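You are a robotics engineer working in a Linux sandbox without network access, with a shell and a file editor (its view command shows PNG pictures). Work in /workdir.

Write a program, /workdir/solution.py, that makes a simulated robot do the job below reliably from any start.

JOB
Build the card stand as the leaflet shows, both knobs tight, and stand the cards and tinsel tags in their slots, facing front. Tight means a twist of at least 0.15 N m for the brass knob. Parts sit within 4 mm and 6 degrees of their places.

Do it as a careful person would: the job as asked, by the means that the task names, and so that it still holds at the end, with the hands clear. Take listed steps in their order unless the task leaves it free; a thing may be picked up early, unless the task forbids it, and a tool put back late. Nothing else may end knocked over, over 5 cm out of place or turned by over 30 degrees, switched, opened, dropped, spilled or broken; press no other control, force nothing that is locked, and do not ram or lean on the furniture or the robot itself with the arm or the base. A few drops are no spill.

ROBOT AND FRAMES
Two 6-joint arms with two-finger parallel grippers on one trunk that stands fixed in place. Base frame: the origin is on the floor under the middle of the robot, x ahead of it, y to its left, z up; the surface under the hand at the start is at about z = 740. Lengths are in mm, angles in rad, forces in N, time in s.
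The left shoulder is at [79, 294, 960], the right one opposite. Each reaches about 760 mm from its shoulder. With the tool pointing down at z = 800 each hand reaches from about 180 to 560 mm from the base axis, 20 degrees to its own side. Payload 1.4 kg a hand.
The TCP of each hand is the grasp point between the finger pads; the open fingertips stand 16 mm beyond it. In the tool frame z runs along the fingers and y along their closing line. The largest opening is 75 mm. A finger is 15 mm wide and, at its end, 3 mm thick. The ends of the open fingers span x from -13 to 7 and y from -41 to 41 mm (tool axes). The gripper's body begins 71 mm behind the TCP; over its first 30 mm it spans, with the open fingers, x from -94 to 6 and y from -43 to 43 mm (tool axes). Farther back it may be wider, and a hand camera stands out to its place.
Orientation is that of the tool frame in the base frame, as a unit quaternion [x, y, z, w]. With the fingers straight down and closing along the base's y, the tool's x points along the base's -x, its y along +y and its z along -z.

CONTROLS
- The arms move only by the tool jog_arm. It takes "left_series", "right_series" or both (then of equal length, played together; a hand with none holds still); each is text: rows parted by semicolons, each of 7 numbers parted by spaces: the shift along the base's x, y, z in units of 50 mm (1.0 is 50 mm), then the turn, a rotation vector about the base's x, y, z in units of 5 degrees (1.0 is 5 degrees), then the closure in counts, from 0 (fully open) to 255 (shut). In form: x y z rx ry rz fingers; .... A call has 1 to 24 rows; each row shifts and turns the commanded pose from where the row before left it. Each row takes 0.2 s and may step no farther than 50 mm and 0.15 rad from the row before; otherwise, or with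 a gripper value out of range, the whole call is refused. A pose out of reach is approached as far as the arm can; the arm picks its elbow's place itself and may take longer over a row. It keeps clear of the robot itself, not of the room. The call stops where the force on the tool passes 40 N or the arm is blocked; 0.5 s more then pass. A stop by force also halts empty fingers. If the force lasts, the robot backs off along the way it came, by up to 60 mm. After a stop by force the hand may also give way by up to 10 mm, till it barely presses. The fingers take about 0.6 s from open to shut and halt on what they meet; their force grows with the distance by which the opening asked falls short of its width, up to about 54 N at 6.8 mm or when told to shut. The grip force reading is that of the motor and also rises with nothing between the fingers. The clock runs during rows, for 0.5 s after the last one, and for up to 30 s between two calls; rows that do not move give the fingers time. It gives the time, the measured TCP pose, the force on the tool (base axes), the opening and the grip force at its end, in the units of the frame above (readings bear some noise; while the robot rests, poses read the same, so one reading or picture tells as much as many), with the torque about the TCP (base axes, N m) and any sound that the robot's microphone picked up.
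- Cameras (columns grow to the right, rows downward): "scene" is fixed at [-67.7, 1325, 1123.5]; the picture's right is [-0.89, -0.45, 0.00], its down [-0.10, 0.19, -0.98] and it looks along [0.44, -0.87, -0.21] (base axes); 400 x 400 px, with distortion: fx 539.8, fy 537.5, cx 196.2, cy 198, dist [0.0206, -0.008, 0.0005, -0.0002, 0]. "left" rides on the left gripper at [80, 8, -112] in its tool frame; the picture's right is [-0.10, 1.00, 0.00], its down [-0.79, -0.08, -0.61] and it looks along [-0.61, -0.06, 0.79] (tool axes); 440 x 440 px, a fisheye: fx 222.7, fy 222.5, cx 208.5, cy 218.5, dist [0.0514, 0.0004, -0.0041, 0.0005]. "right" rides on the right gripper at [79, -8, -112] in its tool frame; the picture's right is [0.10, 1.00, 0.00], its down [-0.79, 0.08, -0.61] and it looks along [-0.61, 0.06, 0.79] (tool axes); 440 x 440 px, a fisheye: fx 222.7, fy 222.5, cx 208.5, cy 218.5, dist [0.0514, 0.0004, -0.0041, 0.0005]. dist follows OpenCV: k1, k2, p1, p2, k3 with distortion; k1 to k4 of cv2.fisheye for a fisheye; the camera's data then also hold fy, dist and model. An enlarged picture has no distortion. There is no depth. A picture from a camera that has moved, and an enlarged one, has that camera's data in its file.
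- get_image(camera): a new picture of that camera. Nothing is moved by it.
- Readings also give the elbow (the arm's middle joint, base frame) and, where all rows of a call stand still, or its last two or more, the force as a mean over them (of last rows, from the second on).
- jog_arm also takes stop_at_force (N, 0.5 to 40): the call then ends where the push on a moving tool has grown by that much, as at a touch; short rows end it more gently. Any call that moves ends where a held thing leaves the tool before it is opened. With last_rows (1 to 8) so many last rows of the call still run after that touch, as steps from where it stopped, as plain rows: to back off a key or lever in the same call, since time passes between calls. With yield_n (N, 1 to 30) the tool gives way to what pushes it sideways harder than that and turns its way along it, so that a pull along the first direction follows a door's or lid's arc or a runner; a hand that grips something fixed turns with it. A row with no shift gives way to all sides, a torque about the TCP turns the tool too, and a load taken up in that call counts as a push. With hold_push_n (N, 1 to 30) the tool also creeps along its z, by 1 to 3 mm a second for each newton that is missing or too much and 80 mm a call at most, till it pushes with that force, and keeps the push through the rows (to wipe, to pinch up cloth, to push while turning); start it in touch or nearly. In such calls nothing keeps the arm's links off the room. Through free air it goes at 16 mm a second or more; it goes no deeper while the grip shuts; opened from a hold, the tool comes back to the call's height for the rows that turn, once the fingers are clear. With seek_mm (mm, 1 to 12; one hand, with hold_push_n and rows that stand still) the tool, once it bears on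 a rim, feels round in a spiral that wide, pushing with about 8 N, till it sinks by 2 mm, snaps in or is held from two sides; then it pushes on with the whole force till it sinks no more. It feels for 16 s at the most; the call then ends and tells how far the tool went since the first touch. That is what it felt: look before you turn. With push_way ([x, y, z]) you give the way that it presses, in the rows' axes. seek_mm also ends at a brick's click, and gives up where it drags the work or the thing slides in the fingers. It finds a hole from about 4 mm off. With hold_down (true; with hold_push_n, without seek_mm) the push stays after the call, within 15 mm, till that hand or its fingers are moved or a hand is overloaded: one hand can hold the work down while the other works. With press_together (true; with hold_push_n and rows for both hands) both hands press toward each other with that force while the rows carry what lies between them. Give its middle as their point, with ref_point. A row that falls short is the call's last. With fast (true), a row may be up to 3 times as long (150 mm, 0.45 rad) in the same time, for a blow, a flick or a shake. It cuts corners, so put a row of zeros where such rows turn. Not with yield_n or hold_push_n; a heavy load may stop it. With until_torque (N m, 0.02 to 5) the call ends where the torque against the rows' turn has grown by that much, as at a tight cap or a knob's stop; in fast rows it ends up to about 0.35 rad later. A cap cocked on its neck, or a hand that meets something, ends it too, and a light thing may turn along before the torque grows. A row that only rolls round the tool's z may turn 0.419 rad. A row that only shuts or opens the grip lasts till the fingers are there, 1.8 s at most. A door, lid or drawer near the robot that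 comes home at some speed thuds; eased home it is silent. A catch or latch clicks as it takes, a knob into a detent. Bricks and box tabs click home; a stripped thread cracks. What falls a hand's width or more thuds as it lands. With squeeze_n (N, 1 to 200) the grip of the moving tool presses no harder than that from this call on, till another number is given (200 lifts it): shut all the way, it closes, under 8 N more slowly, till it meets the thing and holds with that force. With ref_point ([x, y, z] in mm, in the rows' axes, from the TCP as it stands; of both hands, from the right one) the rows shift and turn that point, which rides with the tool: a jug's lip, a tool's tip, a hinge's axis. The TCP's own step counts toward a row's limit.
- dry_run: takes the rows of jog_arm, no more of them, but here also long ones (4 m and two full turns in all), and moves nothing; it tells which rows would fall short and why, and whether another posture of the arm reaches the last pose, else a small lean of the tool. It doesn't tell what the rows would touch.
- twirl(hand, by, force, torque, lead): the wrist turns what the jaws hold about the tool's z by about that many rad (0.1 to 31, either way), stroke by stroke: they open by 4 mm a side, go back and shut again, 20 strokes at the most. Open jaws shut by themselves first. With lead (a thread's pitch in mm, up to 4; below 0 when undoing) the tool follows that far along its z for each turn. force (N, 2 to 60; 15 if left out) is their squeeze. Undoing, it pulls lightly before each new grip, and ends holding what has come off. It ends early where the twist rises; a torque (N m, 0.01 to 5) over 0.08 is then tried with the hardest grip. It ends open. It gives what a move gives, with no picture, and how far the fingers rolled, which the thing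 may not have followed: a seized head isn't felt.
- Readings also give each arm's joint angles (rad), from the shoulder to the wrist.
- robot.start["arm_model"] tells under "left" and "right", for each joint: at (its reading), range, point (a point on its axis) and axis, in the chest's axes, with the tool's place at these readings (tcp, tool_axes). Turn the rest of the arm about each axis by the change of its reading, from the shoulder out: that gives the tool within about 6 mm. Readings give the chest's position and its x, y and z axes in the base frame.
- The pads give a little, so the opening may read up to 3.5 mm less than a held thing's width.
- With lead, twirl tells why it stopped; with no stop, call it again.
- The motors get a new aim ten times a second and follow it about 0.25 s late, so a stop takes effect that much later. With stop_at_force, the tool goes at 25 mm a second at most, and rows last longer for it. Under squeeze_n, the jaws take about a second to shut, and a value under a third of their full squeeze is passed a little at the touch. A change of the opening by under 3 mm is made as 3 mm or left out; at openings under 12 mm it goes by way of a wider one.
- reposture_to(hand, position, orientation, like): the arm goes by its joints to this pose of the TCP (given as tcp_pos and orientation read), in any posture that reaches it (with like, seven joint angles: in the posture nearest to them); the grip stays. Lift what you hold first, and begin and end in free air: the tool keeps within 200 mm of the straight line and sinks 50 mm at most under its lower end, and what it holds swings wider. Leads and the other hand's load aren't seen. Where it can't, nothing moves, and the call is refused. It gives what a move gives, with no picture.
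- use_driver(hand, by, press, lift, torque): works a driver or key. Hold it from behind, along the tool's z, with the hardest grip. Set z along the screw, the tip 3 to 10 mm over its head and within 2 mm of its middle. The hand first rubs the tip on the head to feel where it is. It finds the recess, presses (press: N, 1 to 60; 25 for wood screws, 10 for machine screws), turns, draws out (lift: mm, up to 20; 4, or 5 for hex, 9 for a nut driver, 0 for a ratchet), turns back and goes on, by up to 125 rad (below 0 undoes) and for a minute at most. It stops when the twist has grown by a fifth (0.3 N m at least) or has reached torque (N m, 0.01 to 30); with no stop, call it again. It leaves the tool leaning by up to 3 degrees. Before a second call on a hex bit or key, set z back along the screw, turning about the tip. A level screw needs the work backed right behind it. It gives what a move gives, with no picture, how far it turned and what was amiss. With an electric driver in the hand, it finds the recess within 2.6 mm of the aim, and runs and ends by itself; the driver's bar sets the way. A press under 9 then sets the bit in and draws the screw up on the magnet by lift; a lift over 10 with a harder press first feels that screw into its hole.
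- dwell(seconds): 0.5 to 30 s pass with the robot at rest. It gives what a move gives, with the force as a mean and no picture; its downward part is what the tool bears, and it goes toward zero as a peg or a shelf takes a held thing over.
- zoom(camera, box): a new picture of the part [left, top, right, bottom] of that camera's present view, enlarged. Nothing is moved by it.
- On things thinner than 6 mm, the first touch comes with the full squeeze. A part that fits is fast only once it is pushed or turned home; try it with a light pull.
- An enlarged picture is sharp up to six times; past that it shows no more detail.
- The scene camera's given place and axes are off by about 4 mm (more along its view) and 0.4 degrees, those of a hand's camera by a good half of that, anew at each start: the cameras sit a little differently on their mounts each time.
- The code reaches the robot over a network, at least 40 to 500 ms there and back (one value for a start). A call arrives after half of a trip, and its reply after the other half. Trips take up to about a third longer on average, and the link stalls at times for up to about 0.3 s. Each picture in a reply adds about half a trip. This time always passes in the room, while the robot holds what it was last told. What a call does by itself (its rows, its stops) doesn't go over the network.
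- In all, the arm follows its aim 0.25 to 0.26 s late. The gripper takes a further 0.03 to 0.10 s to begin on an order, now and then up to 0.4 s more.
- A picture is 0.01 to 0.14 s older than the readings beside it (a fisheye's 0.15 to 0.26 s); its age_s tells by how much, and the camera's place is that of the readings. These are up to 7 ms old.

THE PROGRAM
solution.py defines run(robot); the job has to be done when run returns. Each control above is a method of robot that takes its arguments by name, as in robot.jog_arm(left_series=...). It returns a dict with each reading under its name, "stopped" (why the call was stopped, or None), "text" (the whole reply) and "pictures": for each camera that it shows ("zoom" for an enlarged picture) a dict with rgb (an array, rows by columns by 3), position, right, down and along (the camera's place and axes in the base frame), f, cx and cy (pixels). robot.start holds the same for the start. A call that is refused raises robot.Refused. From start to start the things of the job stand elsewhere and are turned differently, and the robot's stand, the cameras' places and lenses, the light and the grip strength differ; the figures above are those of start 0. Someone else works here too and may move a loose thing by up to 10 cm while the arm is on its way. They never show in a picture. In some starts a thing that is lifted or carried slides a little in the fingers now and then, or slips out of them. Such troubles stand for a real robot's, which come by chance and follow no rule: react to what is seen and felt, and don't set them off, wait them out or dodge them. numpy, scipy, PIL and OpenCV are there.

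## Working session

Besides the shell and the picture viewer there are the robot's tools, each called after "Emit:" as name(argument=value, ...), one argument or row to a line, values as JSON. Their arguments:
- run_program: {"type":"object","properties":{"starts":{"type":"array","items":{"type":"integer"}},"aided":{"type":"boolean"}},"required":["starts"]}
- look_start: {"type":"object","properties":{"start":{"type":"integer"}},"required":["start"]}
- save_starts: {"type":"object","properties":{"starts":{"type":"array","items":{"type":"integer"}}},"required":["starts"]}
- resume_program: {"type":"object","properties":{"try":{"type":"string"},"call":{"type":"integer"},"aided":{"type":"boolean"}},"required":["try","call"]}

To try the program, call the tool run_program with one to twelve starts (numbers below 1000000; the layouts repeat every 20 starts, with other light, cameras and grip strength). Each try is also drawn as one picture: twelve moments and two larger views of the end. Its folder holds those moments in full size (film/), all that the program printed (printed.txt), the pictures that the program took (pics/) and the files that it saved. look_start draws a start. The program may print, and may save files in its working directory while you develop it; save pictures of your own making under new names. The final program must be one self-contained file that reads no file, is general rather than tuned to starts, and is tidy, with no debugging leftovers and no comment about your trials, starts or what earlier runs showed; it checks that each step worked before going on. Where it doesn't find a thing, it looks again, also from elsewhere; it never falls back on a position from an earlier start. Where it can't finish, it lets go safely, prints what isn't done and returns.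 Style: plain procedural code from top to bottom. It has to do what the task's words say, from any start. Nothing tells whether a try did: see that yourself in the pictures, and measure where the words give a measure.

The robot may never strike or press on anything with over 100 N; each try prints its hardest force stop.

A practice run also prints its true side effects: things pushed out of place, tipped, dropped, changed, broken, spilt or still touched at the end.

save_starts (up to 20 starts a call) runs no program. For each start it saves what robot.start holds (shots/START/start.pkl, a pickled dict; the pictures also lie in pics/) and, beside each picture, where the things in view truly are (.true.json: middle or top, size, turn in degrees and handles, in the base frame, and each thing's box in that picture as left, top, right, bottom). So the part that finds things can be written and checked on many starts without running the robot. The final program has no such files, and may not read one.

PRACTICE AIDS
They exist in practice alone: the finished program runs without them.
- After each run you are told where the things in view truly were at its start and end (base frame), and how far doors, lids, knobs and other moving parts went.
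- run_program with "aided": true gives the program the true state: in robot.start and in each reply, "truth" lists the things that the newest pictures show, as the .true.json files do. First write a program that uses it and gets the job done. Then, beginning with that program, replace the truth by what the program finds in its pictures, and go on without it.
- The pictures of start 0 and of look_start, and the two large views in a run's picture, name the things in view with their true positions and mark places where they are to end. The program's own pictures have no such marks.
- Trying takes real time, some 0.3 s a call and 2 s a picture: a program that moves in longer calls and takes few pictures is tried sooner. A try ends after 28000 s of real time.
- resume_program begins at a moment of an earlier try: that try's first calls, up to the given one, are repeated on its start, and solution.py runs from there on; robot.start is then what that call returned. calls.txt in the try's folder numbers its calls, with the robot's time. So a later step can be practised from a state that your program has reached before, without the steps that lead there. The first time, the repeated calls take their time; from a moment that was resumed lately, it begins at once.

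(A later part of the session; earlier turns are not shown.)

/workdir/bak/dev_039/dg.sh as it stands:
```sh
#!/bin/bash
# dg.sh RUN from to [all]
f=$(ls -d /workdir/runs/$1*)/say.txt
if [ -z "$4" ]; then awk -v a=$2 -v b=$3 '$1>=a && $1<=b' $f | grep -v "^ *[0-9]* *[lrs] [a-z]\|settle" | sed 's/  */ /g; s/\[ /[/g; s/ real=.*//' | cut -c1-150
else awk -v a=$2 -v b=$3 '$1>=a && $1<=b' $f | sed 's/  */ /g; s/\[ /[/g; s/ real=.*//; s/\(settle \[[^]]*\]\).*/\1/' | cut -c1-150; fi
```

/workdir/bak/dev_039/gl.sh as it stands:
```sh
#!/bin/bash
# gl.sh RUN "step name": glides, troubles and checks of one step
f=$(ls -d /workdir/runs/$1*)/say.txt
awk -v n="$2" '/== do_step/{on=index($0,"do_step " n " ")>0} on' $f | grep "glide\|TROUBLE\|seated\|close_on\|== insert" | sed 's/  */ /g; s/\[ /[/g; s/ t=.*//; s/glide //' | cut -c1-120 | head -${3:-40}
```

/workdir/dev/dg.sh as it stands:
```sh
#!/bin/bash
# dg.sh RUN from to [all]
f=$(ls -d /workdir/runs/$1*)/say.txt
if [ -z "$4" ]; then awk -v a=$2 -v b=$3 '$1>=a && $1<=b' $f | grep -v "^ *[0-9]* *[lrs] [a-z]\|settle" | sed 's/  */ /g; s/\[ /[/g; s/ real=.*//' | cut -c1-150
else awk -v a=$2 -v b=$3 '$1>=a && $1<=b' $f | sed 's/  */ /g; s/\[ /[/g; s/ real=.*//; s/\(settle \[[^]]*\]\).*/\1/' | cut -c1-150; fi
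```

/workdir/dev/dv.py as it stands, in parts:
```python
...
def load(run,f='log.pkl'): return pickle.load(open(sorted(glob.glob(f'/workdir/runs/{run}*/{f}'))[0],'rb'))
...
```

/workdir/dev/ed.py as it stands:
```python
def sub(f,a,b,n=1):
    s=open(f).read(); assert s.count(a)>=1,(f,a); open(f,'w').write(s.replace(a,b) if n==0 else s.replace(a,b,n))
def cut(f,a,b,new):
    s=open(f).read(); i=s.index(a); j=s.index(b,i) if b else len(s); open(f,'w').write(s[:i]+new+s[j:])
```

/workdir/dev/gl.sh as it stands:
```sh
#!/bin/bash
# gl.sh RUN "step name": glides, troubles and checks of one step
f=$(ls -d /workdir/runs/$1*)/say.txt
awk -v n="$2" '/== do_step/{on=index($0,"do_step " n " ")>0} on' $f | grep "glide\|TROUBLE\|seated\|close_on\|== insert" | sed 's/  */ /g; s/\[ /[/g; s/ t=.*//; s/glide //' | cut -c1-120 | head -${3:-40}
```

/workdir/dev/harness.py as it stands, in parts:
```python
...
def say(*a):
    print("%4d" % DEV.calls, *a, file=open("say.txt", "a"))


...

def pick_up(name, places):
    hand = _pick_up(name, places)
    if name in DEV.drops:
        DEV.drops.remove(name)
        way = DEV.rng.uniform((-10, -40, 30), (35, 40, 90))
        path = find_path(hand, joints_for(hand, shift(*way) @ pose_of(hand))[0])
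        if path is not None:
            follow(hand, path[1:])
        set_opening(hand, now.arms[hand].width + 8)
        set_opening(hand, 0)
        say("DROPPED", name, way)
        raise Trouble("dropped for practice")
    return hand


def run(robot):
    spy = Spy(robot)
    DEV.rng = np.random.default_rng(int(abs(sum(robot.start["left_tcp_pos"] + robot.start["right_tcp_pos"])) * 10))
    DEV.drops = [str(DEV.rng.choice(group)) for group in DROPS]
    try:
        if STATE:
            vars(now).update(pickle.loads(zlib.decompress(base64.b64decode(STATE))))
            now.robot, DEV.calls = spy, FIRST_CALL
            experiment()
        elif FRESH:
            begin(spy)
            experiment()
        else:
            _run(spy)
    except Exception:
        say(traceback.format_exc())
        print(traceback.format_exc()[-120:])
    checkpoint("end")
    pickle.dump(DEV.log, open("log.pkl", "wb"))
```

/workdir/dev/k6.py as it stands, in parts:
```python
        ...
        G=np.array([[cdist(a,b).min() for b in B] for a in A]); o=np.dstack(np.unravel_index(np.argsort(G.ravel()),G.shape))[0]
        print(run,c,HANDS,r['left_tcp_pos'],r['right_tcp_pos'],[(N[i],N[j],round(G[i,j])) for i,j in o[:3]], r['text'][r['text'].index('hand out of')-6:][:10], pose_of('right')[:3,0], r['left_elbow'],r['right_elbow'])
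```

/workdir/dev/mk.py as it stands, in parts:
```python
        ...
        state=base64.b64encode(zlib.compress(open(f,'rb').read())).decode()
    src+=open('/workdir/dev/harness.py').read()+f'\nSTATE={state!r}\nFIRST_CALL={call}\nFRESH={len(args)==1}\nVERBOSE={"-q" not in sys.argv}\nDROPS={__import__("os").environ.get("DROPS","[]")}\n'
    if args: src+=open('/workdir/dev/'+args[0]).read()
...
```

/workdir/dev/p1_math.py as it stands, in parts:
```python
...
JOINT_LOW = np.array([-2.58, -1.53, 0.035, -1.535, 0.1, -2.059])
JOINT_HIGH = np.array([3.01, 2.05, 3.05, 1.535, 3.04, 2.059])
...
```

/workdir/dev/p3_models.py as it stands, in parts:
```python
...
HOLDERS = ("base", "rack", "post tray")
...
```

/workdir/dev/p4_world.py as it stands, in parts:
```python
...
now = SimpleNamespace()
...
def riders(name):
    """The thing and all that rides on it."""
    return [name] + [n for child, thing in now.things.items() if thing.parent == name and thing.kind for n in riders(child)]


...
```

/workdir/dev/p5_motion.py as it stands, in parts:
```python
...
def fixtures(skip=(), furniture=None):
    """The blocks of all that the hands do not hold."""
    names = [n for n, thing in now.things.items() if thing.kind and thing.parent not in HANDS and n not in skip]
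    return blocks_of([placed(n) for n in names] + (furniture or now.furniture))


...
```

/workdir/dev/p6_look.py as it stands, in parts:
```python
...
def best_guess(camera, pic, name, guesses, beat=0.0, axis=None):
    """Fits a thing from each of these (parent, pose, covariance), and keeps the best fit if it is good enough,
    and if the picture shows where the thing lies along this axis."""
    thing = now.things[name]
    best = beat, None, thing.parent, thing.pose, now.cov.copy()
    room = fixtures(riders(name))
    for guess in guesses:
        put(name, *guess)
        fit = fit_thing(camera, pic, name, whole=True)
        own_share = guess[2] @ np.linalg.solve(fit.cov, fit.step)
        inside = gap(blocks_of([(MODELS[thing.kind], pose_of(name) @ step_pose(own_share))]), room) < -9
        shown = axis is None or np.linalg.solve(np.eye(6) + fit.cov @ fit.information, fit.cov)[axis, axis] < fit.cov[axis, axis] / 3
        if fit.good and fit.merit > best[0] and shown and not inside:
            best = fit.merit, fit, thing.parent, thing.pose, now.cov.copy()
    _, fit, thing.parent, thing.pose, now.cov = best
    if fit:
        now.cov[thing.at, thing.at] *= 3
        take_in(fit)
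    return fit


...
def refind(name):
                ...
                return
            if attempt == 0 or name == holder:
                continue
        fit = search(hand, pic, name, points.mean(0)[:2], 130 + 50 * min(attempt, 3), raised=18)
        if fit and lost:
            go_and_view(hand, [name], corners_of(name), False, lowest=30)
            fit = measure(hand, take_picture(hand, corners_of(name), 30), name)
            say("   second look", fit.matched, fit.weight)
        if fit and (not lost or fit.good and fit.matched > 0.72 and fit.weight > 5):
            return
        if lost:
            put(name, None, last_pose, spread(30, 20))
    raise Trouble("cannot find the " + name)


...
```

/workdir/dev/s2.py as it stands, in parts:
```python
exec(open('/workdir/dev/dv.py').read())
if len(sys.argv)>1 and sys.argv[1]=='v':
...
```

```bash
cd /workdir/dev; python3 - <<'E'
from ed import *
sub('p6_look.py','room = fixtures(riders(name))','room = fixtures(riders(name) + ["rack"], now.furniture[:1 if name in HOLDERS else 4])      # the rack has slots')
E
python3 s2.py | cut -c1-200; cat p5_motion.py
```

```text
0 m0.98 w37(98,-36,-1) - m0.82 w18(119,67,-162) - - - - - - - - - m0.52 w12(223,-16,-6) -
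2 - m0.61 w24(162,-165,180) m0.77 w19(27,5,-172) m0.58 w60(161,-170,-180) m0.86 w28(-38,186,44) - - m0.90 w23(20,-35,171) - - - - - m0.56 w15(108,-58,-90)
3 m0.92 w43(39,2,-0) m0.93 w31(40,0,-0) m0.89 w19(38,61,-176) m0.86 w7(131,-88,17) - - m0.51 w25(127,-165,27) - - - m0.85 w19(175,-17,180) - m0.55 w12(183,15,-17) m0.54 w21(144,7,-161)
4 m0.53 w31(120,16,-177) m0.93 w29(116,14,-1) m0.92 w8(115,-167,-178) - - m0.85 w9(275,55,-114) m0.68 w13(168,54,-165) - - - - - - -
5 m0.89 w38(21,22,1) m0.96 w18(78,-3,-0) m0.82 w6(77,-26,-2) - - - - - - - m0.95 w11(68,-71,168) - - m0.87 w16(51,-89,162)
6 m0.62 w30(119,-6,179) m0.97 w36(116,9,-2) m0.91 w11(126,-44,-176) - m0.76 w35(260,-102,-88) m0.61 w27(132,20,22) - m0.57 w9(281,31,2) - m0.79 w32(265,-100,-88) m0.90 w26(112,5,-4) m0.64 w19(250,158,
7 m0.63 w27(81,2,-180) m0.62 w45(86,17,-173) m0.86 w15(90,-123,-166) - - m0.89 w18(75,7,-1) m0.60 w25(178,172,-107) - - m0.66 w13(251,78,-170) - - m0.52 w20(231,6,-5) m0.90 w6(248,-27,9)
1 - m0.79 w44(-91,-70,-94) m0.76 w60(-89,-69,-94)


# ---------------------------------------------------------------- keeping clear

LEVERS = np.array([600, 600, 450, 280, 230, 130])      # about how far the hand goes for a rad of each joint


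class Trouble(Exception):
    """A step did not work."""


def other(hand):
    return HANDS[hand == "left"]


def blocks_of(scene):
    """Six planes and eight corners for each block of these (model, pose)."""
    return np.concatenate([np.concatenate([m["blocks"][:, :6] @ inv(T), m["blocks"][:, 6:] @ T.T], 1) for m, T in scene])


def gap(a, b):
    """At least so far apart are two sets of blocks; below zero they overlap."""
    def outside(a, b):
        corners = b[:, 6:].transpose(1, 0, 2).reshape(-1, 4)
        return (a[:, :6].reshape(-1, 4) @ corners.T).reshape(len(a), 6, 8, len(b)).min(2).max(1)
    return np.maximum(outside(a, b), outside(b, a).T).min()


def placed(name):
    return MODELS[now.things[name].kind], pose_of(name)


def fixtures(skip=(), furniture=None):
    """The blocks of all that the hands do not hold."""
    names = [n for n, thing in now.things.items() if thing.kind and thing.parent not in HANDS and n not in skip]
    return blocks_of([placed(n) for n in names] + (furniture or now.furniture))


def arm_blocks(hand):
    arm = now.arms[hand]
    return blocks_of(arm_links(hand, joints_now(hand), arm.opening) + ([placed(arm.held)] if arm.held else []))


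def clearance(hand, q, opening, room, rival=None, load=None):
    """The gap between an arm, with a load (model, pose in the tool), and the room or the other arm."""
    links = arm_links(hand, q, opening)
    carried = [(load[0], links[0][1] @ load[1])] if load else []
    body = blocks_of(carried + links)
    least = gap(body[:-1], room)
    if rival is not None:
        least = min(least, 0.55 * (gap(body, rival) - 8))
    if load:
        least = min(least, gap(body[:len(load[0]["blocks"])], body[-3:]))
    return least


def load_of(hand):
    held = now.arms[hand].held
    return (MODELS[now.things[held].kind], now.things[held].pose) if held else None


def find_path(hand, goal, margins=(28, 16, 7, 7, 7), start=None, rival=None):
    """Joint positions that lead to the goal well clear of everything, or None. With a start and a rival's blocks,
    it is for the empty hand at a later time."""
    room, opening, load = fixtures(), 45, None
    if start is None:
        start, rival, opening, load = joints_now(hand), arm_blocks(other(hand)), now.arms[hand].opening, load_of(hand)
    ends = [(q, clearance(hand, q, opening, room, rival, load)) for q in (start, goal)]
    if ends[1][1] < -3:
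        return None

    def free(q, margin):
        need = min([margin] + [g - 2 + 0.005 * margin * np.linalg.norm((q - end) * LEVERS) for end, g in ends])
        return clearance(hand, q, opening, room, rival, load) > need

    def way_is_free(a, b, margin):
        count = int(np.linalg.norm((b - a) * LEVERS) / 14) + 2
        return all(free(a + (b - a) * k / count, margin) for k in sorted(range(1, count), key=lambda k: -(k & -k)))

    if way_is_free(start, goal, margins[0]):
        return [start, goal]
    tools = [arm_links(hand, q, opening)[0][1] for q in (start, goal)]
    for margin in margins:
        drawn = [joints_for(hand, shift(-x, 0, z) @ T @ shift(0, 0, -back))[0] for T in tools
                 for x, z, back in ((0, 35, 0), (15, 70, 0), (0, 120, 0), (40, 170, 0), (0, 0, 45), (0, 40, 80), (60, 60, 0))]
        for k in range(1600 // margin):
            between = start + (goal - start) * now.rng.choice([0, 1, now.rng.random()])
            lifted = shift(*now.rng.normal((-20, 0, 90), 45)) @ arm_links(hand, between, opening)[0][1]
            aside = now.rng.normal(size=6) * 60 / LEVERS
            drawn.append((joints_for(hand, lifted)[0], between + aside * now.rng.uniform(0.4, 2),
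                          between + (park_joints(hand) - between) * now.rng.uniform(0, 0.7) + aside)[k % 3])
        drawn = np.clip(drawn, JOINT_LOW + 0.08, JOINT_HIGH - 0.08)
        nodes, checked = np.array([start, goal] + [q for q in drawn if q[2] > 0.5 and free(q, margin)]), set()
        lengths = np.linalg.norm((nodes[:, None] - nodes) * LEVERS, axis=2)
        lengths = lengths + 50 + 0.002 * lengths ** 2
        for _ in range(400):
            total, before = dijkstra(lengths, indices=1, return_predecessors=True)
            if total[0] > 1e5:
                break
            route = [0]
            while route[-1] != 1:
                route.append(before[route[-1]])
            for i, j in zip(route, route[1:]):
                if (i, j) not in checked and not way_is_free(nodes[i], nodes[j], margin):
                    lengths[i, j] = lengths[j, i] = 1e6
                    break
                checked.add((i, j))
            else:
                for k in range(len(route) - 2, 0, -1):
                    if way_is_free(nodes[route[k - 1]], nodes[route[k + 1]], margin):
                        del route[k]
                return nodes[route]
    return None


# ---------------------------------------------------------------- moving

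DEAD_BAND = np.array([5, 10, 10, 7, 6, 6]) / 1000       # friction holds each joint within this of its aim
STIFFNESS = np.array([80, 80, 80, 5, 5, 5]) * 1000.0    # N mm a rad
BIG_JOINTS = np.array([1, 1, 1, 0, 0, 0])
UP = np.array([0, 0, 1.0])


def send(aims, **options):
    """Plays rows that lead to these aims ({hand: poses as they are read}). Tells why it was stopped."""
    steps = {hand: [(a, b[:3, 3] - a[:3, 3], rotvec(b[:3, :3] @ a[:3, :3].T)) for a, b in zip([now.arms[hand].aim] + poses, poses)]
             for hand, poses in aims.items()}
    parts = 1 + np.max([[int(max(np.linalg.norm(way) / 49, np.linalg.norm(turn) / 0.148)) for _, way, turn in each]
                        for each in steps.values()], axis=0)
    aims = {hand: [frame(rot_of(turn * k / n) @ T[:3, :3], T[:3, 3] + way * k / n)
                   for (T, way, turn), n in zip(steps[hand], parts) for k in range(1, n + 1)] for hand in aims}
    for first in range(0, max(map(len, aims.values())), 24):
        series, before = {}, {hand: read_joints(hand) for hand in HANDS}
        for hand, poses in aims.items():
            arm, rows = now.arms[hand], []
            for T in poses[first:first + 24]:
                step = [*(T[:3, 3] - arm.aim[:3, 3]) / 50, *rotvec(T[:3, :3] @ arm.aim[:3, :3].T) / (5 * DEG)]
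                rows.append(" ".join("%.5f" % v for v in step) + " %d" % round(255 * (1 - arm.opening / 75)))
                arm.aim = T
            series[hand + "_series"] = ";".join(rows)
        now.reply = now.robot.jog_arm(**series, **options)
        stopped = now.reply["stopped"] or "out of reach" in now.reply["text"] and "a pose is out of reach"
        for hand in aims:
            arm_moved(hand, np.abs(read_joints(hand) - before[hand]).sum())
            if stopped:
                now.arms[hand].aim = read_pose(hand)
        if stopped:
            return stopped
    return None


def readings_for(hand, q):
    """The joint readings at which the arm truly stands at these joint angles."""
    goal, guess = arm_links(hand, q, 0)[0][1], q - now.arms[hand].error[:6]
    T, slope = arm_truth(hand, guess)
    weight = np.array([1, 1, 1, 200, 200, 200])
    J = slope[:, :6] * weight[:, None]
    return guess + np.linalg.solve(J.T @ J + 200 * np.eye(6), J.T @ (pose_step(inv(T) @ goal) * weight))


def within_limits(q):
    return np.clip(q, JOINT_LOW + 0.01, JOINT_HIGH - 0.01)


def aims_along(hand, path, pace=1.0):
    """Aims for rows along a path of joint angles, easing in and out."""
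    sag = now.arms[hand].sag
    path = [arm_joints(hand, now.arms[hand].aim)[0]] + [within_limits(readings_for(hand, q) - sag) for q in path]
    fine = np.vstack([np.linspace(a, b, 2 + int(np.abs(b - a).max() / 0.05))[1:] for a, b in zip(path, path[1:])])
    fine = np.vstack([path[0], fine])
    poses = [arm_pose(hand, q) for q in fine]
    steps = np.array([pose_step(inv(a) @ b) for a, b in zip(poses, poses[1:])])
    rows = np.max([np.linalg.norm(steps[:, :3], axis=1) / 44, np.linalg.norm(steps[:, 3:], axis=1) / 0.135,
                   np.abs(np.diff(fine, axis=0)).max(1) / 0.2], axis=0)
    clock = np.concatenate([[0], np.cumsum(rows + 1e-6)]) / pace
    speeds = np.concatenate([[0.5], np.ones(max(0, int(clock[-1]))), [0.5, 0.2]])
    times = np.cumsum(speeds) / speeds.sum() * clock[-1]
    return [arm_pose(hand, [np.interp(t, clock, column) for column in fine.T]) for t in times]


def follow(hand, path, pace=1.0):
    play(hand, aims_along(hand, path, pace))


def straight(hand, goal, start=None):
    """Joint angles along the straight way of the tool to a pose."""
    start = pose_of(hand) if start is None else start
    step = pose_step(inv(start) @ goal)
    count = 1 + int(max(np.linalg.norm(step[:3]) / 15, np.linalg.norm(step[3:]) / 0.1))
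    return [joints_for(hand, start @ step_pose(step * k / count))[0] for k in range(1, count + 1)]


def park_joints(hand):
    return joints_for(hand, tool_pose((270, 440 * SIDE[hand], 1010), 15 * SIDE[hand], 20, 15 * SIDE[hand]))[0]


def park(hand):
    path = find_path(hand, park_joints(hand))
    if path is not None and np.abs(path[0] - path[-1]).max() > 0.1:
        follow(hand, path[1:])


def travel(hand, goal, alone=False):
    """Takes the arm to these joint angles; unless alone, the other arm moves aside if it is in the way."""
    cramped = not alone and gap(blocks_of(arm_links(hand, goal, 40)), arm_blocks(other(hand))) < 100
    path = None if cramped else find_path(hand, goal, (28, 16))
    if path is None:
        if not alone:
            park(other(hand))
        path = find_path(hand, goal)
    if path is None:
        raise Trouble("no free way for the %s arm" % hand)
    follow(hand, path[1:])


def set_opening(hand, opening, **options):
    now.arms[hand].opening = float(np.clip(opening, 0, 75))
    send({hand: [now.arms[hand].aim]}, **options)


def give(hand, q, point, way, push=(0, 0, 0), twist=0.0):
    """The step of the joints' aims, mostly the soft wrist's, that shifts a point which rides on the tool
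    this way, and also pushes there (N) and twists about the upright (N mm)."""
    _, points, axes = arm_chain(hand, q)
    J = np.cross(axes, point - points).T
    return (J.T @ (np.linalg.solve(J / STIFFNESS @ J.T, way) + push) + axes[:, 2] * twist) / STIFFNESS


def aim_at(hand, q, extra=0.0):
    return arm_pose(hand, within_limits(readings_for(hand, q) - now.arms[hand].sag + extra))


def play(hand, aims, **options):
    stopped = send({hand: aims}, **options)
    if stopped:
        raise Trouble(stopped)


def miss(hand, goal, point):
    """The step from a pose that rides on the tool to where it is with the tool at its goal."""
    return pose_step(inv(pose_of(hand) @ point) @ goal @ point)


def settle(hand, goal, point, way, within, tries=3, lead_in=()):
    """Brings a pose that rides on the tool to rest where it is with the tool at its goal, ready to go on this way.
    The big joints arrive going that way, which takes up their friction; the wrist is shaken free of its own."""
    arm, q = now.arms[hand], joints_for(hand, goal)[0]
    going = np.where(joints_for(hand, shift(*way) @ goal)[0] - q > -3e-4, 1, -1) * BIG_JOINTS
    unhindered, shifted, off = arm.sag - DEAD_BAND * (going - arm.going), np.zeros(3), np.zeros(6)
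    arm.sag, arm.going = unhindered, going
    slope = np.array([joints_for(hand, shift(*axis) @ goal)[0] - q for axis in np.eye(3)]).T
    for attempt in range(tries):
        behind = -DEAD_BAND * going
        far = np.linalg.norm(miss(hand, goal, point)[:3]) > 10
        aims = aims_along(hand, list(lead_in) + [q + 3 * behind], 0.5)[:-1] if far else [aim_at(hand, q, 3 * behind)]
        for back, shake in zip((3, 2.2, 1.6, 1.1, 0.7, 0.4, 0.2, 0, 0), (25, -22, 19, -16, 13, -10, 8, -6, 0)):
            aims.append(aim_at(hand, q, back * behind + shake * (1 - BIG_JOINTS) / 1000))
        play(hand, aims)
        lead_in, before, off = (), off, miss(hand, goal, point)
        # A miss is put down to the joints' sag, but to a shift of the aim where that would take much sag.
        error = (0.95 if np.linalg.norm(off[:3]) > 2.5 and off[:3] @ before[:3] >= 0 else 0.5) * (joints_now(hand) - q)
        drift = np.linalg.solve(slope.T @ slope + 0.007 ** 2 * np.eye(3), slope.T @ error)
        arm.sag, arm.aim, shifted = np.clip(arm.sag + error - slope @ drift, -0.06, 0.06), shift(*drift) @ arm.aim, shifted + drift
        say("     settle", pretty(off), arm.sag * 1000, drift)
        if np.all(np.abs(off[:3]) < within) and np.linalg.norm(off[3:]) < 0.8 * DEG * max(1, within[0] / 2):
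            return
        if attempt and np.linalg.norm(off[:3]) > 7:
            arm.sag, arm.aim = unhindered, shift(*-shifted) @ arm.aim
            return


def creep(hand, path, extras):
    """Goes on slowly from where the arm has settled, taking up the friction of each big joint that turns back."""
    arm, aims, turned_at = now.arms[hand], [], path[0]
    for q, extra in zip(path, extras):
        going = np.where((q - turned_at) * arm.going < -0.002, -arm.going, arm.going)
        turned_at = np.where((q - turned_at) * going > 0, q, turned_at)
        arm.sag, arm.going = arm.sag - DEAD_BAND * (going - arm.going), going
        aims.append(aim_at(hand, q, extra))
    play(hand, aims)
```

```bash
cd /workdir/dev; python3 - <<'E'
from ed import *
sub('p6_look.py','fit.good and fit.matched > 0.72 and fit.weight > 5','fit.good and fit.matched > 0.86 - 0.025 * attempt and fit.weight > 5')
sub('harness.py','''def pick_up(name, places):
''','''def pick_up(name, places):
    if name == STOP:
        raise KeyboardInterrupt
''')
sub('harness.py','''    except Exception:
        say(traceback''','''    except KeyboardInterrupt:
        print("STOP reached")
    except Exception:
        say(traceback''')
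E
cat mk.py
```

```text
"""python3 mk.py [final] | [exp.py [RUN CALL]] [-q]"""
import sys,glob,base64,zlib
args=[a for a in sys.argv[1:] if a!='-q']
src=''.join(open(f).read() for f in sorted(glob.glob('/workdir/dev/p[1-9]_*.py')))
if args[:1]!=['final']:
    state,call=None,0
    if len(args)>2:
        call=int(args[2]); f=sorted(glob.glob(f'/workdir/runs/{args[1]}*/state_{call:04d}.pkl'))[0]
        state=base64.b64encode(zlib.compress(open(f,'rb').read())).decode()
    src+=open('/workdir/dev/harness.py').read()+f'\nSTATE={state!r}\nFIRST_CALL={call}\nFRESH={len(args)==1}\nVERBOSE={"-q" not in sys.argv}\nDROPS={__import__("os").environ.get("DROPS","[]")}\n'
    if args: src+=open('/workdir/dev/'+args[0]).read()
compile(src,'solution.py','exec')
open('/workdir/solution.py','w').write(src); print(len(src.splitlines()),'lines')
```

```bash
cd /workdir/dev; sed -i 's|\\nDROPS=|\\nSTOP={__import__("os").environ.get("STOP")!r}\\nDROPS=|' mk.py; rm -rf ../runs/035_* ; STOP="red rail" DROPS='[["side 0","side 1"]]' python3 mk.py; tail -4 ../solution.py
```

```text
2505 lines
FRESH=False
VERBOSE=True
STOP='red rail'
DROPS=[["side 0","side 1"]]
```

Emit:
run_program(
  starts=[0,2,3,5,7,11],
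)

```text
start 0: the program ran to its end; ended at 224 s after 109 calls; force stops 0; side effects: none; picture: runs/040_start0/film.png
truly, at the start (base frame, mm): stand base middle [522.0, 12.0, 768.0], turned -99.0 degrees; stepped side middle [323.0, -377.0, 804.0], turned -93.0 degrees; stepped side middle [403.0, -382.0, 804.0], turned -93.0 degrees; red rail middle [466.0, 295.0, 770.0], turned -1.0 degrees; green rail middle [444.0, 491.0, 759.0], turned 40.0 degrees; blue rail middle [346.0, 83.0, 773.0], turned -101.0 degrees; post middle [298.0, 29.0, 753.0], turned 170.0 degrees; post middle [342.0, 28.0, 753.0], turned -176.0 degrees; top bar middle [467.0, 347.0, 767.0], turned -1.0 degrees; tinsel tag middle [350.0, -255.0, 795.0], turned -93.0 degrees; tinsel tag middle [393.0, -258.0, 795.0], turned -93.0 degrees; tinsel tag middle [479.0, -263.0, 795.0], turned -93.0 degrees; tinsel tag middle [565.0, -268.0, 795.0], turned -93.0 degrees; tinsel tag middle [307.0, -253.0, 795.0], turned -93.0 degrees; tinsel tag middle [436.0, -260.0, 795.0], turned -93.0 degrees; tinsel tag middle [522.0, -265.0, 795.0], turned -93.0 degrees
truly, at the end (base frame, mm): stand base middle [465.0, 11.0, 768.0], turned -91.0 degrees; stepped side middle [449.0, 130.0, 806.0], turned -1.0 degrees; stepped side middle [445.0, -107.0, 806.0], turned -1.0 degrees; red rail middle [466.0, 295.0, 770.0], turned -1.0 degrees; green rail middle [444.0, 491.0, 759.0], turned 40.0 degrees; blue rail middle [346.0, 83.0, 773.0], turned -101.0 degrees; post middle [298.0, 29.0, 753.0], turned 170.0 degrees; post middle [342.0, 28.0, 753.0], turned -176.0 degrees; top bar middle [467.0, 347.0, 767.0], turned -1.0 degrees; tinsel tag middle [350.0, -255.0,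 795.0], turned -93.0 degrees; tinsel tag middle [393.0, -258.0, 795.0], turned -93.0 degrees; tinsel tag middle [479.0, -263.0, 795.0], turned -93.0 degrees; tinsel tag middle [564.0, -268.0, 795.0], turned -93.0 degrees; tinsel tag middle [307.0, -253.0, 795.0], turned -93.0 degrees; tinsel tag middle [436.0, -260.0, 795.0], turned -93.0 degrees; tinsel tag middle [522.0, -265.0, 795.0], turned -93.0 degrees
side 1: dropped for practice
STOP reached

start 2: the program ran to its end; ended at 227 s after 110 calls; force stops 0; side effects: none; picture: runs/040_start2/film.png
truly, at the start (base frame, mm): stand base middle [552.0, -75.0, 768.0], turned -93.0 degrees; stepped side middle [393.0, -438.0, 804.0], turned -90.0 degrees; stepped side middle [473.0, -438.0, 804.0], turned -90.0 degrees; red rail middle [520.0, 253.0, 770.0], turned 11.0 degrees; green rail middle [492.0, 442.0, 759.0], turned 159.0 degrees; blue rail middle [530.0, 202.0, 770.0], turned 11.0 degrees; post middle [357.0, 4.0, 753.0], turned 95.0 degrees; post middle [401.0, 8.0, 753.0], turned 95.0 degrees; top bar middle [510.0, 304.0, 767.0], turned 11.0 degrees; tinsel tag middle [414.0, -315.0, 795.0], turned -90.0 degrees; tinsel tag middle [456.0, -315.0, 795.0], turned -90.0 degrees; tinsel tag middle [542.0, -315.0, 795.0], turned -90.0 degrees; tinsel tag middle [628.0, -315.0, 795.0], turned -90.0 degrees; tinsel tag middle [370.0, -315.0, 795.0], turned -90.0 degrees; tinsel tag middle [500.0, -315.0, 795.0], turned -90.0 degrees; tinsel tag middle [585.0, -315.0, 795.0], turned -90.0 degrees
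truly, at the end (base frame, mm): stand base middle [495.0, -73.0, 768.0], turned -89.0 degrees; stepped side middle [475.0, 45.0, 806.0], turned 1.0 degrees; stepped side middle [480.0, -191.0, 806.0], turned 1.0 degrees; red rail middle [520.0, 253.0, 770.0], turned 11.0 degrees; green rail middle [492.0, 442.0, 759.0], turned 159.0 degrees; blue rail middle [530.0, 202.0, 770.0], turned 11.0 degrees; post middle [328.0, 6.0, 753.0], turned 102.0 degrees; post middle [372.0, 7.0, 753.0], turned 102.0 degrees; top bar middle [510.0, 304.0, 767.0], turned 11.0 degrees; tinsel tag middle [413.0, -315.0, 795.0], turned -90.0 degrees; tinsel tag middle [456.0, -315.0, 795.0], turned -90.0 degrees; tinsel tag middle [542.0, -315.0, 795.0], turned -90.0 degrees; tinsel tag middle [628.0, -315.0, 795.0], turned -90.0 degrees; tinsel tag middle [370.0, -315.0, 795.0], turned -90.0 degrees; tinsel tag middle [499.0, -315.0, 795.0], turned -90.0 degrees; tinsel tag middle [585.0, -315.0, 795.0], turned -90.0 degrees
side 0: dropped for practice
STOP reached

start 3: the program ran to its end; ended at 241 s after 115 calls; force stops 0; side effects: none; picture: runs/040_start3/film.png
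truly, at the start (base frame, mm): stand base middle [578.0, 101.0, 768.0], turned -81.0 degrees; stepped side middle [393.0, -288.0, 804.0], turned -90.0 degrees; stepped side middle [473.0, -288.0, 804.0], turned -90.0 degrees; red rail middle [533.0, 398.0, 770.0], turned 2.0 degrees; green rail middle [529.0, 502.0, 770.0], turned 2.0 degrees; blue rail middle [570.0, 359.0, 770.0], turned 1.0 degrees; post middle [341.0, 134.0, 753.0], turned 88.0 degrees; post middle [385.0, 132.0, 753.0], turned 88.0 degrees; top bar middle [531.0, 450.0, 767.0], turned 2.0 degrees; tinsel tag middle [413.0, -165.0, 795.0], turned -90.0 degrees; tinsel tag middle [456.0, -165.0, 795.0], turned -90.0 degrees; tinsel tag middle [542.0, -165.0, 795.0], turned -90.0 degrees; tinsel tag middle [628.0, -165.0, 795.0], turned -90.0 degrees; tinsel tag middle [370.0, -165.0, 795.0], turned -90.0 degrees; tinsel tag middle [499.0, -165.0, 795.0], turned -90.0 degrees; tinsel tag middle [585.0, -165.0, 795.0], turned -90.0 degrees
truly, at the end (base frame, mm): stand base middle [486.0, 104.0, 768.0], turned -91.0 degrees; stepped side middle [470.0, 222.0, 806.0], turned -1.0 degrees; stepped side middle [467.0, -14.0, 806.0], turned -1.0 degrees; red rail middle [533.0, 398.0, 770.0], turned 2.0 degrees; green rail middle [529.0, 502.0, 770.0], turned 2.0 degrees; blue rail middle [570.0, 359.0, 770.0], turned 1.0 degrees; post middle [327.0, 134.0, 753.0], turned 96.0 degrees; post middle [371.0, 133.0, 753.0], turned 96.0 degrees; top bar middle [531.0, 450.0, 767.0], turned 2.0 degrees; tinsel tag middle [413.0, -163.0, 795.0], turned -90.0 degrees; tinsel tag middle [456.0, -165.0, 795.0], turned -90.0 degrees; tinsel tag middle [542.0, -165.0, 795.0], turned -90.0 degrees; tinsel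 tag middle [628.0, -165.0, 795.0], turned -90.0 degrees; tinsel tag middle [370.0, -165.0, 795.0], turned -90.0 degrees; tinsel tag middle [499.0, -165.0, 795.0], turned -90.0 degrees; tinsel tag middle [585.0, -165.0, 795.0], turned -90.0 degrees
side 0: dropped for practice
STOP reached

start 5: the program ran to its end; ended at 251 s after 103 calls; force stops 0; side effects: none; picture: runs/040_start5/film.png
truly, at the start (base frame, mm): stand base middle [424.0, 97.0, 768.0], turned -89.0 degrees; stepped side middle [232.0, -286.0, 804.0], turned -91.0 degrees; stepped side middle [312.0, -288.0, 804.0], turned -91.0 degrees; red rail middle [364.0, 405.0, 770.0], turned 2.0 degrees; green rail middle [360.0, 509.0, 770.0], turned 2.0 degrees; blue rail middle [366.0, 353.0, 770.0], turned 2.0 degrees; post middle [233.0, 131.0, 753.0], turned 84.0 degrees; post middle [277.0, 126.0, 753.0], turned 84.0 degrees; top bar middle [362.0, 457.0, 767.0], turned 2.0 degrees; tinsel tag middle [254.0, -164.0, 795.0], turned -91.0 degrees; tinsel tag middle [297.0, -164.0, 795.0], turned -91.0 degrees; tinsel tag middle [383.0, -166.0, 795.0], turned -91.0 degrees; tinsel tag middle [469.0, -167.0, 795.0], turned -91.0 degrees; tinsel tag middle [211.0, -163.0, 795.0], turned -91.0 degrees; tinsel tag middle [340.0, -165.0, 795.0], turned -91.0 degrees; tinsel tag middle [426.0, -166.0, 795.0], turned -91.0 degrees
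truly, at the end (base frame, mm): stand base middle [424.0, 97.0, 768.0], turned -89.0 degrees; stepped side middle [404.0, 215.0, 806.0], turned 1.0 degrees; stepped side middle [409.0, -21.0, 806.0], turned 1.0 degrees; red rail middle [364.0, 405.0, 770.0], turned 2.0 degrees; green rail middle [360.0, 509.0, 770.0], turned 2.0 degrees; blue rail middle [366.0, 353.0, 770.0], turned 2.0 degrees; post middle [233.0, 131.0, 753.0], turned 84.0 degrees; post middle [277.0, 126.0, 753.0], turned 84.0 degrees; top bar middle [362.0, 457.0, 767.0], turned 2.0 degrees; tinsel tag middle [254.0, -164.0, 795.0], turned -91.0 degrees; tinsel tag middle [297.0, -164.0, 795.0], turned -91.0 degrees; tinsel tag middle [383.0, -166.0, 795.0], turned -91.0 degrees; tinsel tag middle [469.0, -167.0, 795.0], turned -91.0 degrees; tinsel tag middle [211.0, -163.0, 795.0], turned -91.0 degrees; tinsel tag middle [340.0, -165.0, 795.0], turned -91.0 degrees; tinsel tag middle [426.0, -166.0, 795.0], turned -91.0 degrees
side 0: dropped for practice
STOP reached

start 7: the program ran to its end; ended at 255 s after 123 calls; force stops 0; side effects: none; picture: runs/040_start7/film.png
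truly, at the start (base frame, mm): stand base middle [507.0, 15.0, 768.0], turned -98.0 degrees; stepped side middle [356.0, -386.0, 804.0], turned -91.0 degrees; stepped side middle [436.0, -388.0, 804.0], turned -91.0 degrees; red rail middle [461.0, 298.0, 770.0], turned -1.0 degrees; green rail middle [428.0, 415.0, 770.0], turned 2.0 degrees; blue rail middle [460.0, 246.0, 770.0], turned -1.0 degrees; post middle [305.0, 30.0, 753.0], turned 91.0 degrees; post middle [349.0, 31.0, 753.0], turned 91.0 degrees; top bar middle [462.0, 350.0, 767.0], turned -1.0 degrees; tinsel tag middle [378.0, -264.0, 795.0], turned -91.0 degrees; tinsel tag middle [421.0, -264.0, 795.0], turned -91.0 degrees; tinsel tag middle [507.0, -265.0, 795.0], turned -91.0 degrees; tinsel tag middle [593.0, -267.0, 795.0], turned -91.0 degrees; tinsel tag middle [335.0, -263.0, 795.0], turned -91.0 degrees; tinsel tag middle [464.0, -265.0, 795.0], turned -91.0 degrees; tinsel tag middle [550.0, -266.0, 795.0], turned -91.0 degrees
truly, at the end (base frame, mm): stand base middle [471.0, 13.0, 768.0], turned -91.0 degrees; stepped side middle [455.0, 131.0, 806.0], turned -1.0 degrees; stepped side middle [450.0, -105.0, 806.0], turned -1.0 degrees; red rail middle [461.0, 298.0, 770.0], turned -1.0 degrees; green rail middle [428.0, 415.0, 770.0], turned 2.0 degrees; blue rail middle [460.0, 246.0, 770.0], turned -1.0 degrees; post middle [305.0, 30.0, 753.0], turned 91.0 degrees; post middle [349.0, 31.0, 753.0], turned 91.0 degrees; top bar middle [462.0, 350.0, 767.0], turned -1.0 degrees; tinsel tag middle [378.0, -264.0, 795.0], turned -91.0 degrees; tinsel tag middle [420.0, -264.0, 795.0], turned -91.0 degrees; tinsel tag middle [506.0, -265.0, 795.0], turned -91.0 degrees; tinsel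 tag middle [592.0, -267.0, 795.0], turned -91.0 degrees; tinsel tag middle [334.0, -263.0, 795.0], turned -91.0 degrees; tinsel tag middle [464.0, -265.0, 795.0], turned -91.0 degrees; tinsel tag middle [549.0, -266.0, 795.0], turned -91.0 degrees
side 1: dropped for practice
STOP reached

start 11: the program ran to its end; ended at 429 s after 209 calls; force stops 0; side effects: share side1 is still touched; picture: runs/040_start11/film.png
truly, at the start (base frame, mm): stand base middle [539.0, 119.0, 768.0], turned -100.0 degrees; stepped side middle [349.0, -282.0, 804.0], turned -92.0 degrees; stepped side middle [429.0, -284.0, 804.0], turned -92.0 degrees; red rail middle [478.0, 399.0, 770.0], turned 0.0 degrees; green rail middle [444.0, 518.0, 770.0], turned 173.0 degrees; blue rail middle [478.0, 347.0, 770.0], turned 0.0 degrees; post middle [308.0, 139.0, 753.0], turned 99.0 degrees; post middle [352.0, 145.0, 753.0], turned 99.0 degrees; top bar middle [478.0, 451.0, 767.0], turned 0.0 degrees; tinsel tag middle [373.0, -160.0, 795.0], turned -92.0 degrees; tinsel tag middle [416.0, -161.0, 795.0], turned -92.0 degrees; tinsel tag middle [502.0, -163.0, 795.0], turned -92.0 degrees; tinsel tag middle [588.0, -165.0, 795.0], turned -92.0 degrees; tinsel tag middle [330.0, -158.0, 795.0], turned -92.0 degrees; tinsel tag middle [459.0, -162.0, 795.0], turned -92.0 degrees; tinsel tag middle [545.0, -164.0, 795.0], turned -92.0 degrees
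truly, at the end (base frame, mm): stand base middle [483.0, 119.0, 768.0], turned -91.0 degrees; stepped side middle [467.0, 237.0, 806.0], turned -1.0 degrees; stepped side middle [253.0, -438.0, 985.0], turned -15.0 degrees; red rail middle [478.0, 399.0, 770.0], turned 0.0 degrees; green rail middle [444.0, 518.0, 770.0], turned 173.0 degrees; blue rail middle [478.0, 347.0, 770.0], turned 0.0 degrees; post middle [304.0, 140.0, 753.0], turned 101.0 degrees; post middle [347.0, 144.0, 753.0], turned 101.0 degrees; top bar middle [478.0, 451.0, 767.0], turned 0.0 degrees; tinsel tag middle [373.0, -160.0, 795.0], turned -92.0 degrees; tinsel tag middle [415.0, -161.0, 795.0], turned -92.0 degrees; tinsel tag middle [501.0, -163.0, 795.0], turned -92.0 degrees; tinsel tag middle [587.0, -165.0, 795.0], turned -92.0 degrees; tinsel tag middle [329.0, -158.0, 795.0], turned -92.0 degrees; tinsel tag middle [459.0, -162.0, 795.0], turned -92.0 degrees; tinsel tag middle [544.0, -164.0, 795.0], turned -92.0 degrees
side 0: dropped for practice
side 1: the side 1 does not go in
side 1: stopped in row 20 (right hand): the arm was blocked; the commanded pose is now the measured one
side 1: a pose is out of reach
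side 1: a pose is out of reach
side 1: a pose is out of reach
side 1: a pose is out of reach
side 1: a pose is out of reach
side 1: a pose is out of reach
side 1: a pose is out of reach
side 1: a pose is out of reach
side 1: a pose is out of reach
side 1: a pose is out of reach
side 1: a pose is out of reach
side 1: a pose is out of reach
side 1: a pose is out of reach
side 1: a pose is out of reach
base: a pose is out of reach
base: a pose is out of reach
base: a pose is out of reach
base: a pose is out of reach
Not done: side 1, red rail, green rail, blue rail, post 0, post 1, bar, knob 0, knob 1, winter card, navy card, yellow card, tag 0, tag 3, tag 5, tag 1, tag 2, tag 4, tag 6
```

```bash
cd /workdir/dev; ./gl.sh 040_start11 "side 1" 45; python3 - <<'E'
exec(open('/workdir/dev/dv.py').read())
L=load('040_start11')
n=0
for c,name,kw,r in L:
    if r.get('stopped') or 'out of reach' in r.get('text',''):
        n+=1
        if n<4: print(c,list(kw),r['right_joint angles'],r['right_tcp_pos'],r['text'][:330].replace('\n',' '))
E
```

```text
 105 close_on right side 1 pad [0. -8. 56.] z [0. -0.3 -1. ]
 109 [0.7 -0.6 33.9 | 0.1 0.2 -0.0] [-22.9 -22.5] [-2.4, 0.3, -1.6]
 109 == insert right side 1
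 119 [4.7 -55.1 15.2 | 4.1 -0.4 0.4] [15.2 23.8] [-1.3, -0.4, 1.4]
 120 [3.0 0.8 25.0 | -0.0 -0.0 0.7] [25.1 25. ] [-0.7, -1.9, -1.7]
 126 [-9.1 -44.4 8.6 | 2.3 -1.4 0.4] [8.6 13.4] [-0.6, -1.5, 3.5]
 127 [-6.1 -63.4 14.1 | -1.9 -1.0 0.2] [14.1 10.1] [0.7, -0.3, 2.1]
 128 [-4.3 -65.8 14.5 | -2.3 -1.4 -0.2] [14.5 9.8] [-0.2, 0.1, 1.8]
 129 [-7.3 9.1 28.9 | -0.6 -0.7 0.2] [29.6 28.2] [-1.5, -2.0, 0.5]
 136 [-0.3 -51.9 27.9 | -0.9 -4.1 0.6] [27.9 25.9] [-1.7, -1.2, 9.4]
 137 [-3.0 7.1 26.7 | -2.2 -2.5 0.6] [29. 24.4] [-1.5, -1.4, 3.6]
 150 [0.7 -56.5 7.3 | 0.8 -2.2 0.4] [7.3 9.1] [-1.0, -0.5, 2.9]
 151 [-0.2 -68.7 13.7 | -2.2 -1.0 0.3] [13.7 9.1] [-1.3, -1.6, 0.5]
 152 [2.7 -4.2 21.3 | -2.1 -1.4 0.5] [23.5 19.1] [-1.0, -0.3, 0.4]
 159 [2.2 -61.2 15.6 | 0.6 -2.5 0.3] [15.6 16.9] [0.4, 0.3, 3.7]
 160 [1.5 -2.1 33.2 | -1.4 -1.3 0.2] [34.7 31.7] [-0.4, -0.3, 1.0]
 167 [4.2 -63.8 15.8 | 0.1 -2.5 0.3] [15.8 15.9] [-0.5, -2.1, 4.1]
 168 [3.7 -3.6 24.5 | -1.6 -0.9 0.2] [26.1 22.8] [-0.2, -0.7, -1.2]
 168 TROUBLE side 1 the side 1 does not go in
 171 TROUBLE side 1 stopped in row 20 (right hand): the arm was blocked; the commanded pose is now the measured one
 173 TROUBLE side 1 a pose is out of reach
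 175 TROUBLE side 1 a pose is out of reach
 177 TROUBLE side 1 a pose is out of reach
 179 TROUBLE side 1 a pose is out of reach
 181 TROUBLE side 1 a pose is out of reach
 183 TROUBLE side 1 a pose is out of reach
 184 TROUBLE side 1 a pose is out of reach
 186 TROUBLE side 1 a pose is out of reach
 188 TROUBLE side 1 a pose is out of reach
 190 TROUBLE side 1 a pose is out of reach
 192 TROUBLE side 1 a pose is out of reach
 194 TROUBLE side 1 a pose is out of reach
 196 TROUBLE side 1 a pose is out of reach
 198 TROUBLE side 1 a pose is out of reach
 200 TROUBLE base a pose is out of reach
 203 TROUBLE base a pose is out of reach
 205 TROUBLE base a pose is out of reach
 207 TROUBLE base a pose is out of reach
171 ['right_series'] [0.864, 1.147, 0.0, 0.154, 1.108, 1.719, -0.501] [490.5, 133.9, 990.9] time_s: 372.9 left_tcp_pos: [478.5, 315.4, 864.6] left_orientation: [0.374, 0.827, -0.153, 0.392] left_contact_force: [0.0, -0.4, 0.8] left_wrist_torque: [-0.01, 0.0, 0.01] left_width: 21.1 left_grip_force: 0.0 left_joint angles: [-0.237, 0.346, 0.0, 2.049, 0.202, 0.855, -0.88] left_elbow: [166.8, 326.0, 1208.0] right_tcp_pos: [
173 ['right_series'] [0.614, 1.187, 0.0, 0.15, 1.414, 1.499, -0.546] [513.0, 6.5, 936.9] time_s: 375.8 left_tcp_pos: [478.6, 315.3, 864.6] left_orientation: [0.374, 0.827, -0.153, 0.392] left_contact_force: [-0.7, 0.3, -0.6] left_wrist_torque: [0.02, -0.01, 0.03] left_width: 21.1 left_grip_force: 0.0 left_joint angles: [-0.237, 0.347, 0.0, 2.049, 0.202, 0.855, -0.88] left_elbow: [166.8, 326.0, 1208.0] right_tcp_pos:
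175 ['right_series'] [0.684, 1.108, 0.0, 0.15, 1.351, 1.361, -0.66] [491.9, 62.6, 983.2] time_s: 378.6 left_tcp_pos: [478.5, 315.3, 864.5] left_orientation: [0.374, 0.827, -0.153, 0.392] left_contact_force: [-0.5, -0.6, -0.2] left_wrist_torque: [0.04, -0.01, 0.03] left_width: 21.1 left_grip_force: 0.1 left_joint angles: [-0.237, 0.347, 0.0, 2.049, 0.202, 0.855, -0.88] left_elbow: [166.8, 326.0, 1208.0] right_tcp_pos
```

```bash
cd /workdir/dev; ./dg.sh 040_start11 109 129 all | cut -c1-110 | head -44; python3 - <<'E'
exec(open('/workdir/dev/dv.py').read())
L=load('040_start11')
for c,name,kw,r in L:
    if c in (110,112,116,118,119,168,170,171,173,175,177,200,203): print(c,r['right_joint angles'],r['right_tcp_pos'],r['right_elbow'],r['stopped'],len(kw.get('right_series','').split(';')))
    if c in(171,173): print(r['text'][r['text'].index('chest'):][-400:])
print(JOINT_LOW,JOINT_HIGH)
E
sed -n '/^def arm_chain/,$p' p1_math.py
```

```text
 109 glide [0.7 -0.6 33.9 | 0.1 0.2 -0.0] [-22.9 -22.5] [-2.4, 0.3, -1.6]
 109 == insert right side 1 t=218
 112 r base m0.76 w62.0 c0.83 [1.4 -1.5 -1.6 | -0.3 -0.0 -0.2] 
 112 r side 1 m0.95 w38.8 c0.66 [0.3 0.3 -0.3 | -0.2 -0.4 0.4] 
 113 l base m0.89 w44.9 c0.83 [0.1 -1.1 1.3 | -0.0 -0.2 -0.3] 
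 113 l side 1 m0.91 w26.3 c0.86 [-0.3 0.2 -0.1 | -0.2 0.1 -0.1] 
 113 doubt 0.7165657624389157
 113 doubt 0.7165657624389157
 114 settle [0.6 -0.0 1.8 | -0.0 -0.1 -0.1]
 115 r base m0.69 w37.3 c0.80 [-4.6 1.4 -0.8 | -0.0 0.1 0.1] 
 115 r side 1 m0.85 w40.9 c0.70 [0.2 -0.2 0.1 | -0.0 -0.1 0.1] 
 116 l base m0.81 w46.4 c0.79 [1.1 0.4 0.4 | -0.1 0.0 0.0] 
 116 l side 1 m0.83 w27.3 c0.91 [-0.4 1.9 -2.3 | -0.5 0.0 -0.1] 
 117 settle [-0.7 -3.9 2.6 | -0.7 -0.1 -0.2]
 118 settle [2.3 -1.7 7.3 | -0.6 -0.7 -0.1]
 119 glide [4.7 -55.1 15.2 | 4.1 -0.4 0.4] [15.2 23.8] [-1.3, -0.4, 1.4]
 120 glide [3.0 0.8 25.0 | -0.0 -0.0 0.7] [25.1 25. ] [-0.7, -1.9, -1.7]
 121 settle [-1.8 -1.9 -2.7 | 0.2 -0.1 -0.1]
 122 r base m0.62 w44.5 c0.72 [-5.5 -0.6 -0.9 | 0.0 -0.1 0.1] 
 122 r side 1 m0.70 w56.6 c0.67 [-0.1 -3.0 -2.0 | -2.2 -0.0 0.3] 
 123 l base m0.68 w46.0 c0.77 [1.7 1.4 0.1 | -0.0 0.1 -0.1] 
 123 l side 1 m0.91 w23.5 c0.89 [-0.9 -8.8 -11.9 | -6.6 0.1 -0.1] 
 124 settle [5.9 -9.3 5.5 | 2.6 1.7 -0.4]
 125 settle [5.6 -8.8 7.1 | 2.5 2.1 -0.2]
 126 glide [-9.1 -44.4 8.6 | 2.3 -1.4 0.4] [8.6 13.4] [-0.6, -1.5, 3.5]
 127 glide [-6.1 -63.4 14.1 | -1.9 -1.0 0.2] [14.1 10.1] [0.7, -0.3, 2.1]
 128 glide [-4.3 -65.8 14.5 | -2.3 -1.4 -0.2] [14.5 9.8] [-0.2, 0.1, 1.8]
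 129 glide [-7.3 9.1 28.9 | -0.6 -0.7 0.2] [29.6 28.2] [-1.5, -2.0, 0.5]
110 [0.614, 1.014, 0.0, 0.773, 1.155, 1.709, 0.661] [474.8, -2.7, 861.2] [259.0, -159.0, 1100.1] None 20
def arm_chain(hand, q):
    """The tool's pose, and a point on each joint's axis and that axis."""
    s = SIDE[hand]
    steps = [((60, 300 * s, 960), (0, 0, -s), q[0]),
             ((SHOULDER_OUT, 0, 0), (0, 1, 0), q[1]),
             ((0, 0, UPPER_ARM), (0, 1, 0), q[2]),
             ((-FOREARM[1], 0, FOREARM[0]), (0, 1, 0), q[3]),
             ((0, 0, WRIST_LINK), (-s, 0, 0), q[4] - np.pi / 2),
             ((0, 0, 0), (0, 0, -s), q[5])]
    R, p, points, axes = np.eye(3), np.zeros(3), [], []
    for offset, axis, angle in steps:
        p = p + R @ offset
        points.append(p)
        axes.append(R @ axis)
        R = R @ rot_of(np.multiply(axis, angle))
    return frame(R, p + R @ (TCP_ASIDE, 0, TCP_BACK)), np.array(points), np.array(axes)


def arm_pose(hand, q):
    return arm_chain(hand, q)[0]


def arm_jacobian(hand, q):
    """The tool's step in its own axes for a turn of each joint."""
    T, points, axes = arm_chain(hand, q)
    return np.vstack([(np.cross(axes, T[:3, 3] - points) @ T[:3, :3]).T, (axes @ T[:3, :3]).T])


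def arm_joints(hand, T):
    """Joint angles (elbow up) for a pose of the tool, and the room to the nearest limit in rad."""
    s = SIDE[hand]
    wrist = apply(T, (-TCP_ASIDE, 0, -TCP_BACK)) - (60, 300 * s, 960)
    head = np.arctan2(wrist[1], wrist[0])
    R = rot_of((0, 0, -head)) @ T[:3, :3]
    pitch = np.arctan2(R[0, 2], R[2, 2])
    swing = np.arcsin(np.clip(R[1, 2], -1, 1))
    roll = np.arctan2(R[1, 0], R[1, 1])
    out = np.hypot(wrist[0], wrist[1]) - SHOULDER_OUT - WRIST_LINK * np.sin(pitch)
    up = wrist[2] - WRIST_LINK * np.cos(pitch)
    fore, far = np.hypot(*FOREARM), np.hypot(out, up)
    bend = np.arccos(np.clip((far ** 2 - UPPER_ARM ** 2 - fore ** 2) / (2 * UPPER_ARM * fore), -1, 1))
    lift = np.arctan2(out, up) - np.arctan2(fore * np.sin(bend), UPPER_ARM + fore * np.cos(bend))
    elbow = bend + np.arctan2(FOREARM[1], FOREARM[0])
    nod = (pitch - lift - elbow + np.pi) % (2 * np.pi) - np.pi
    q = np.array([-s * head, lift, elbow, nod, np.pi / 2 + s * swing, -s * roll])
    room = min(np.min(q - JOINT_LOW), np.min(JOINT_HIGH - q), (UPPER_ARM + fore - far) / 100)
    return q, room


def tool_pose(pos, yaw=0.0, pitch=0.0, toward=0.0):
    """The tool turned by yaw from pointing down, then its fingers swung by pitch toward a heading."""
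    return shift(*pos) @ turn_z(toward) @ turn_y(-pitch) @ turn_z(yaw - toward) @ turn_y(180)Traceback (most recent call last):
  File "<stdin>", line 4, in <module>
KeyError: 'right_joint angles'
```

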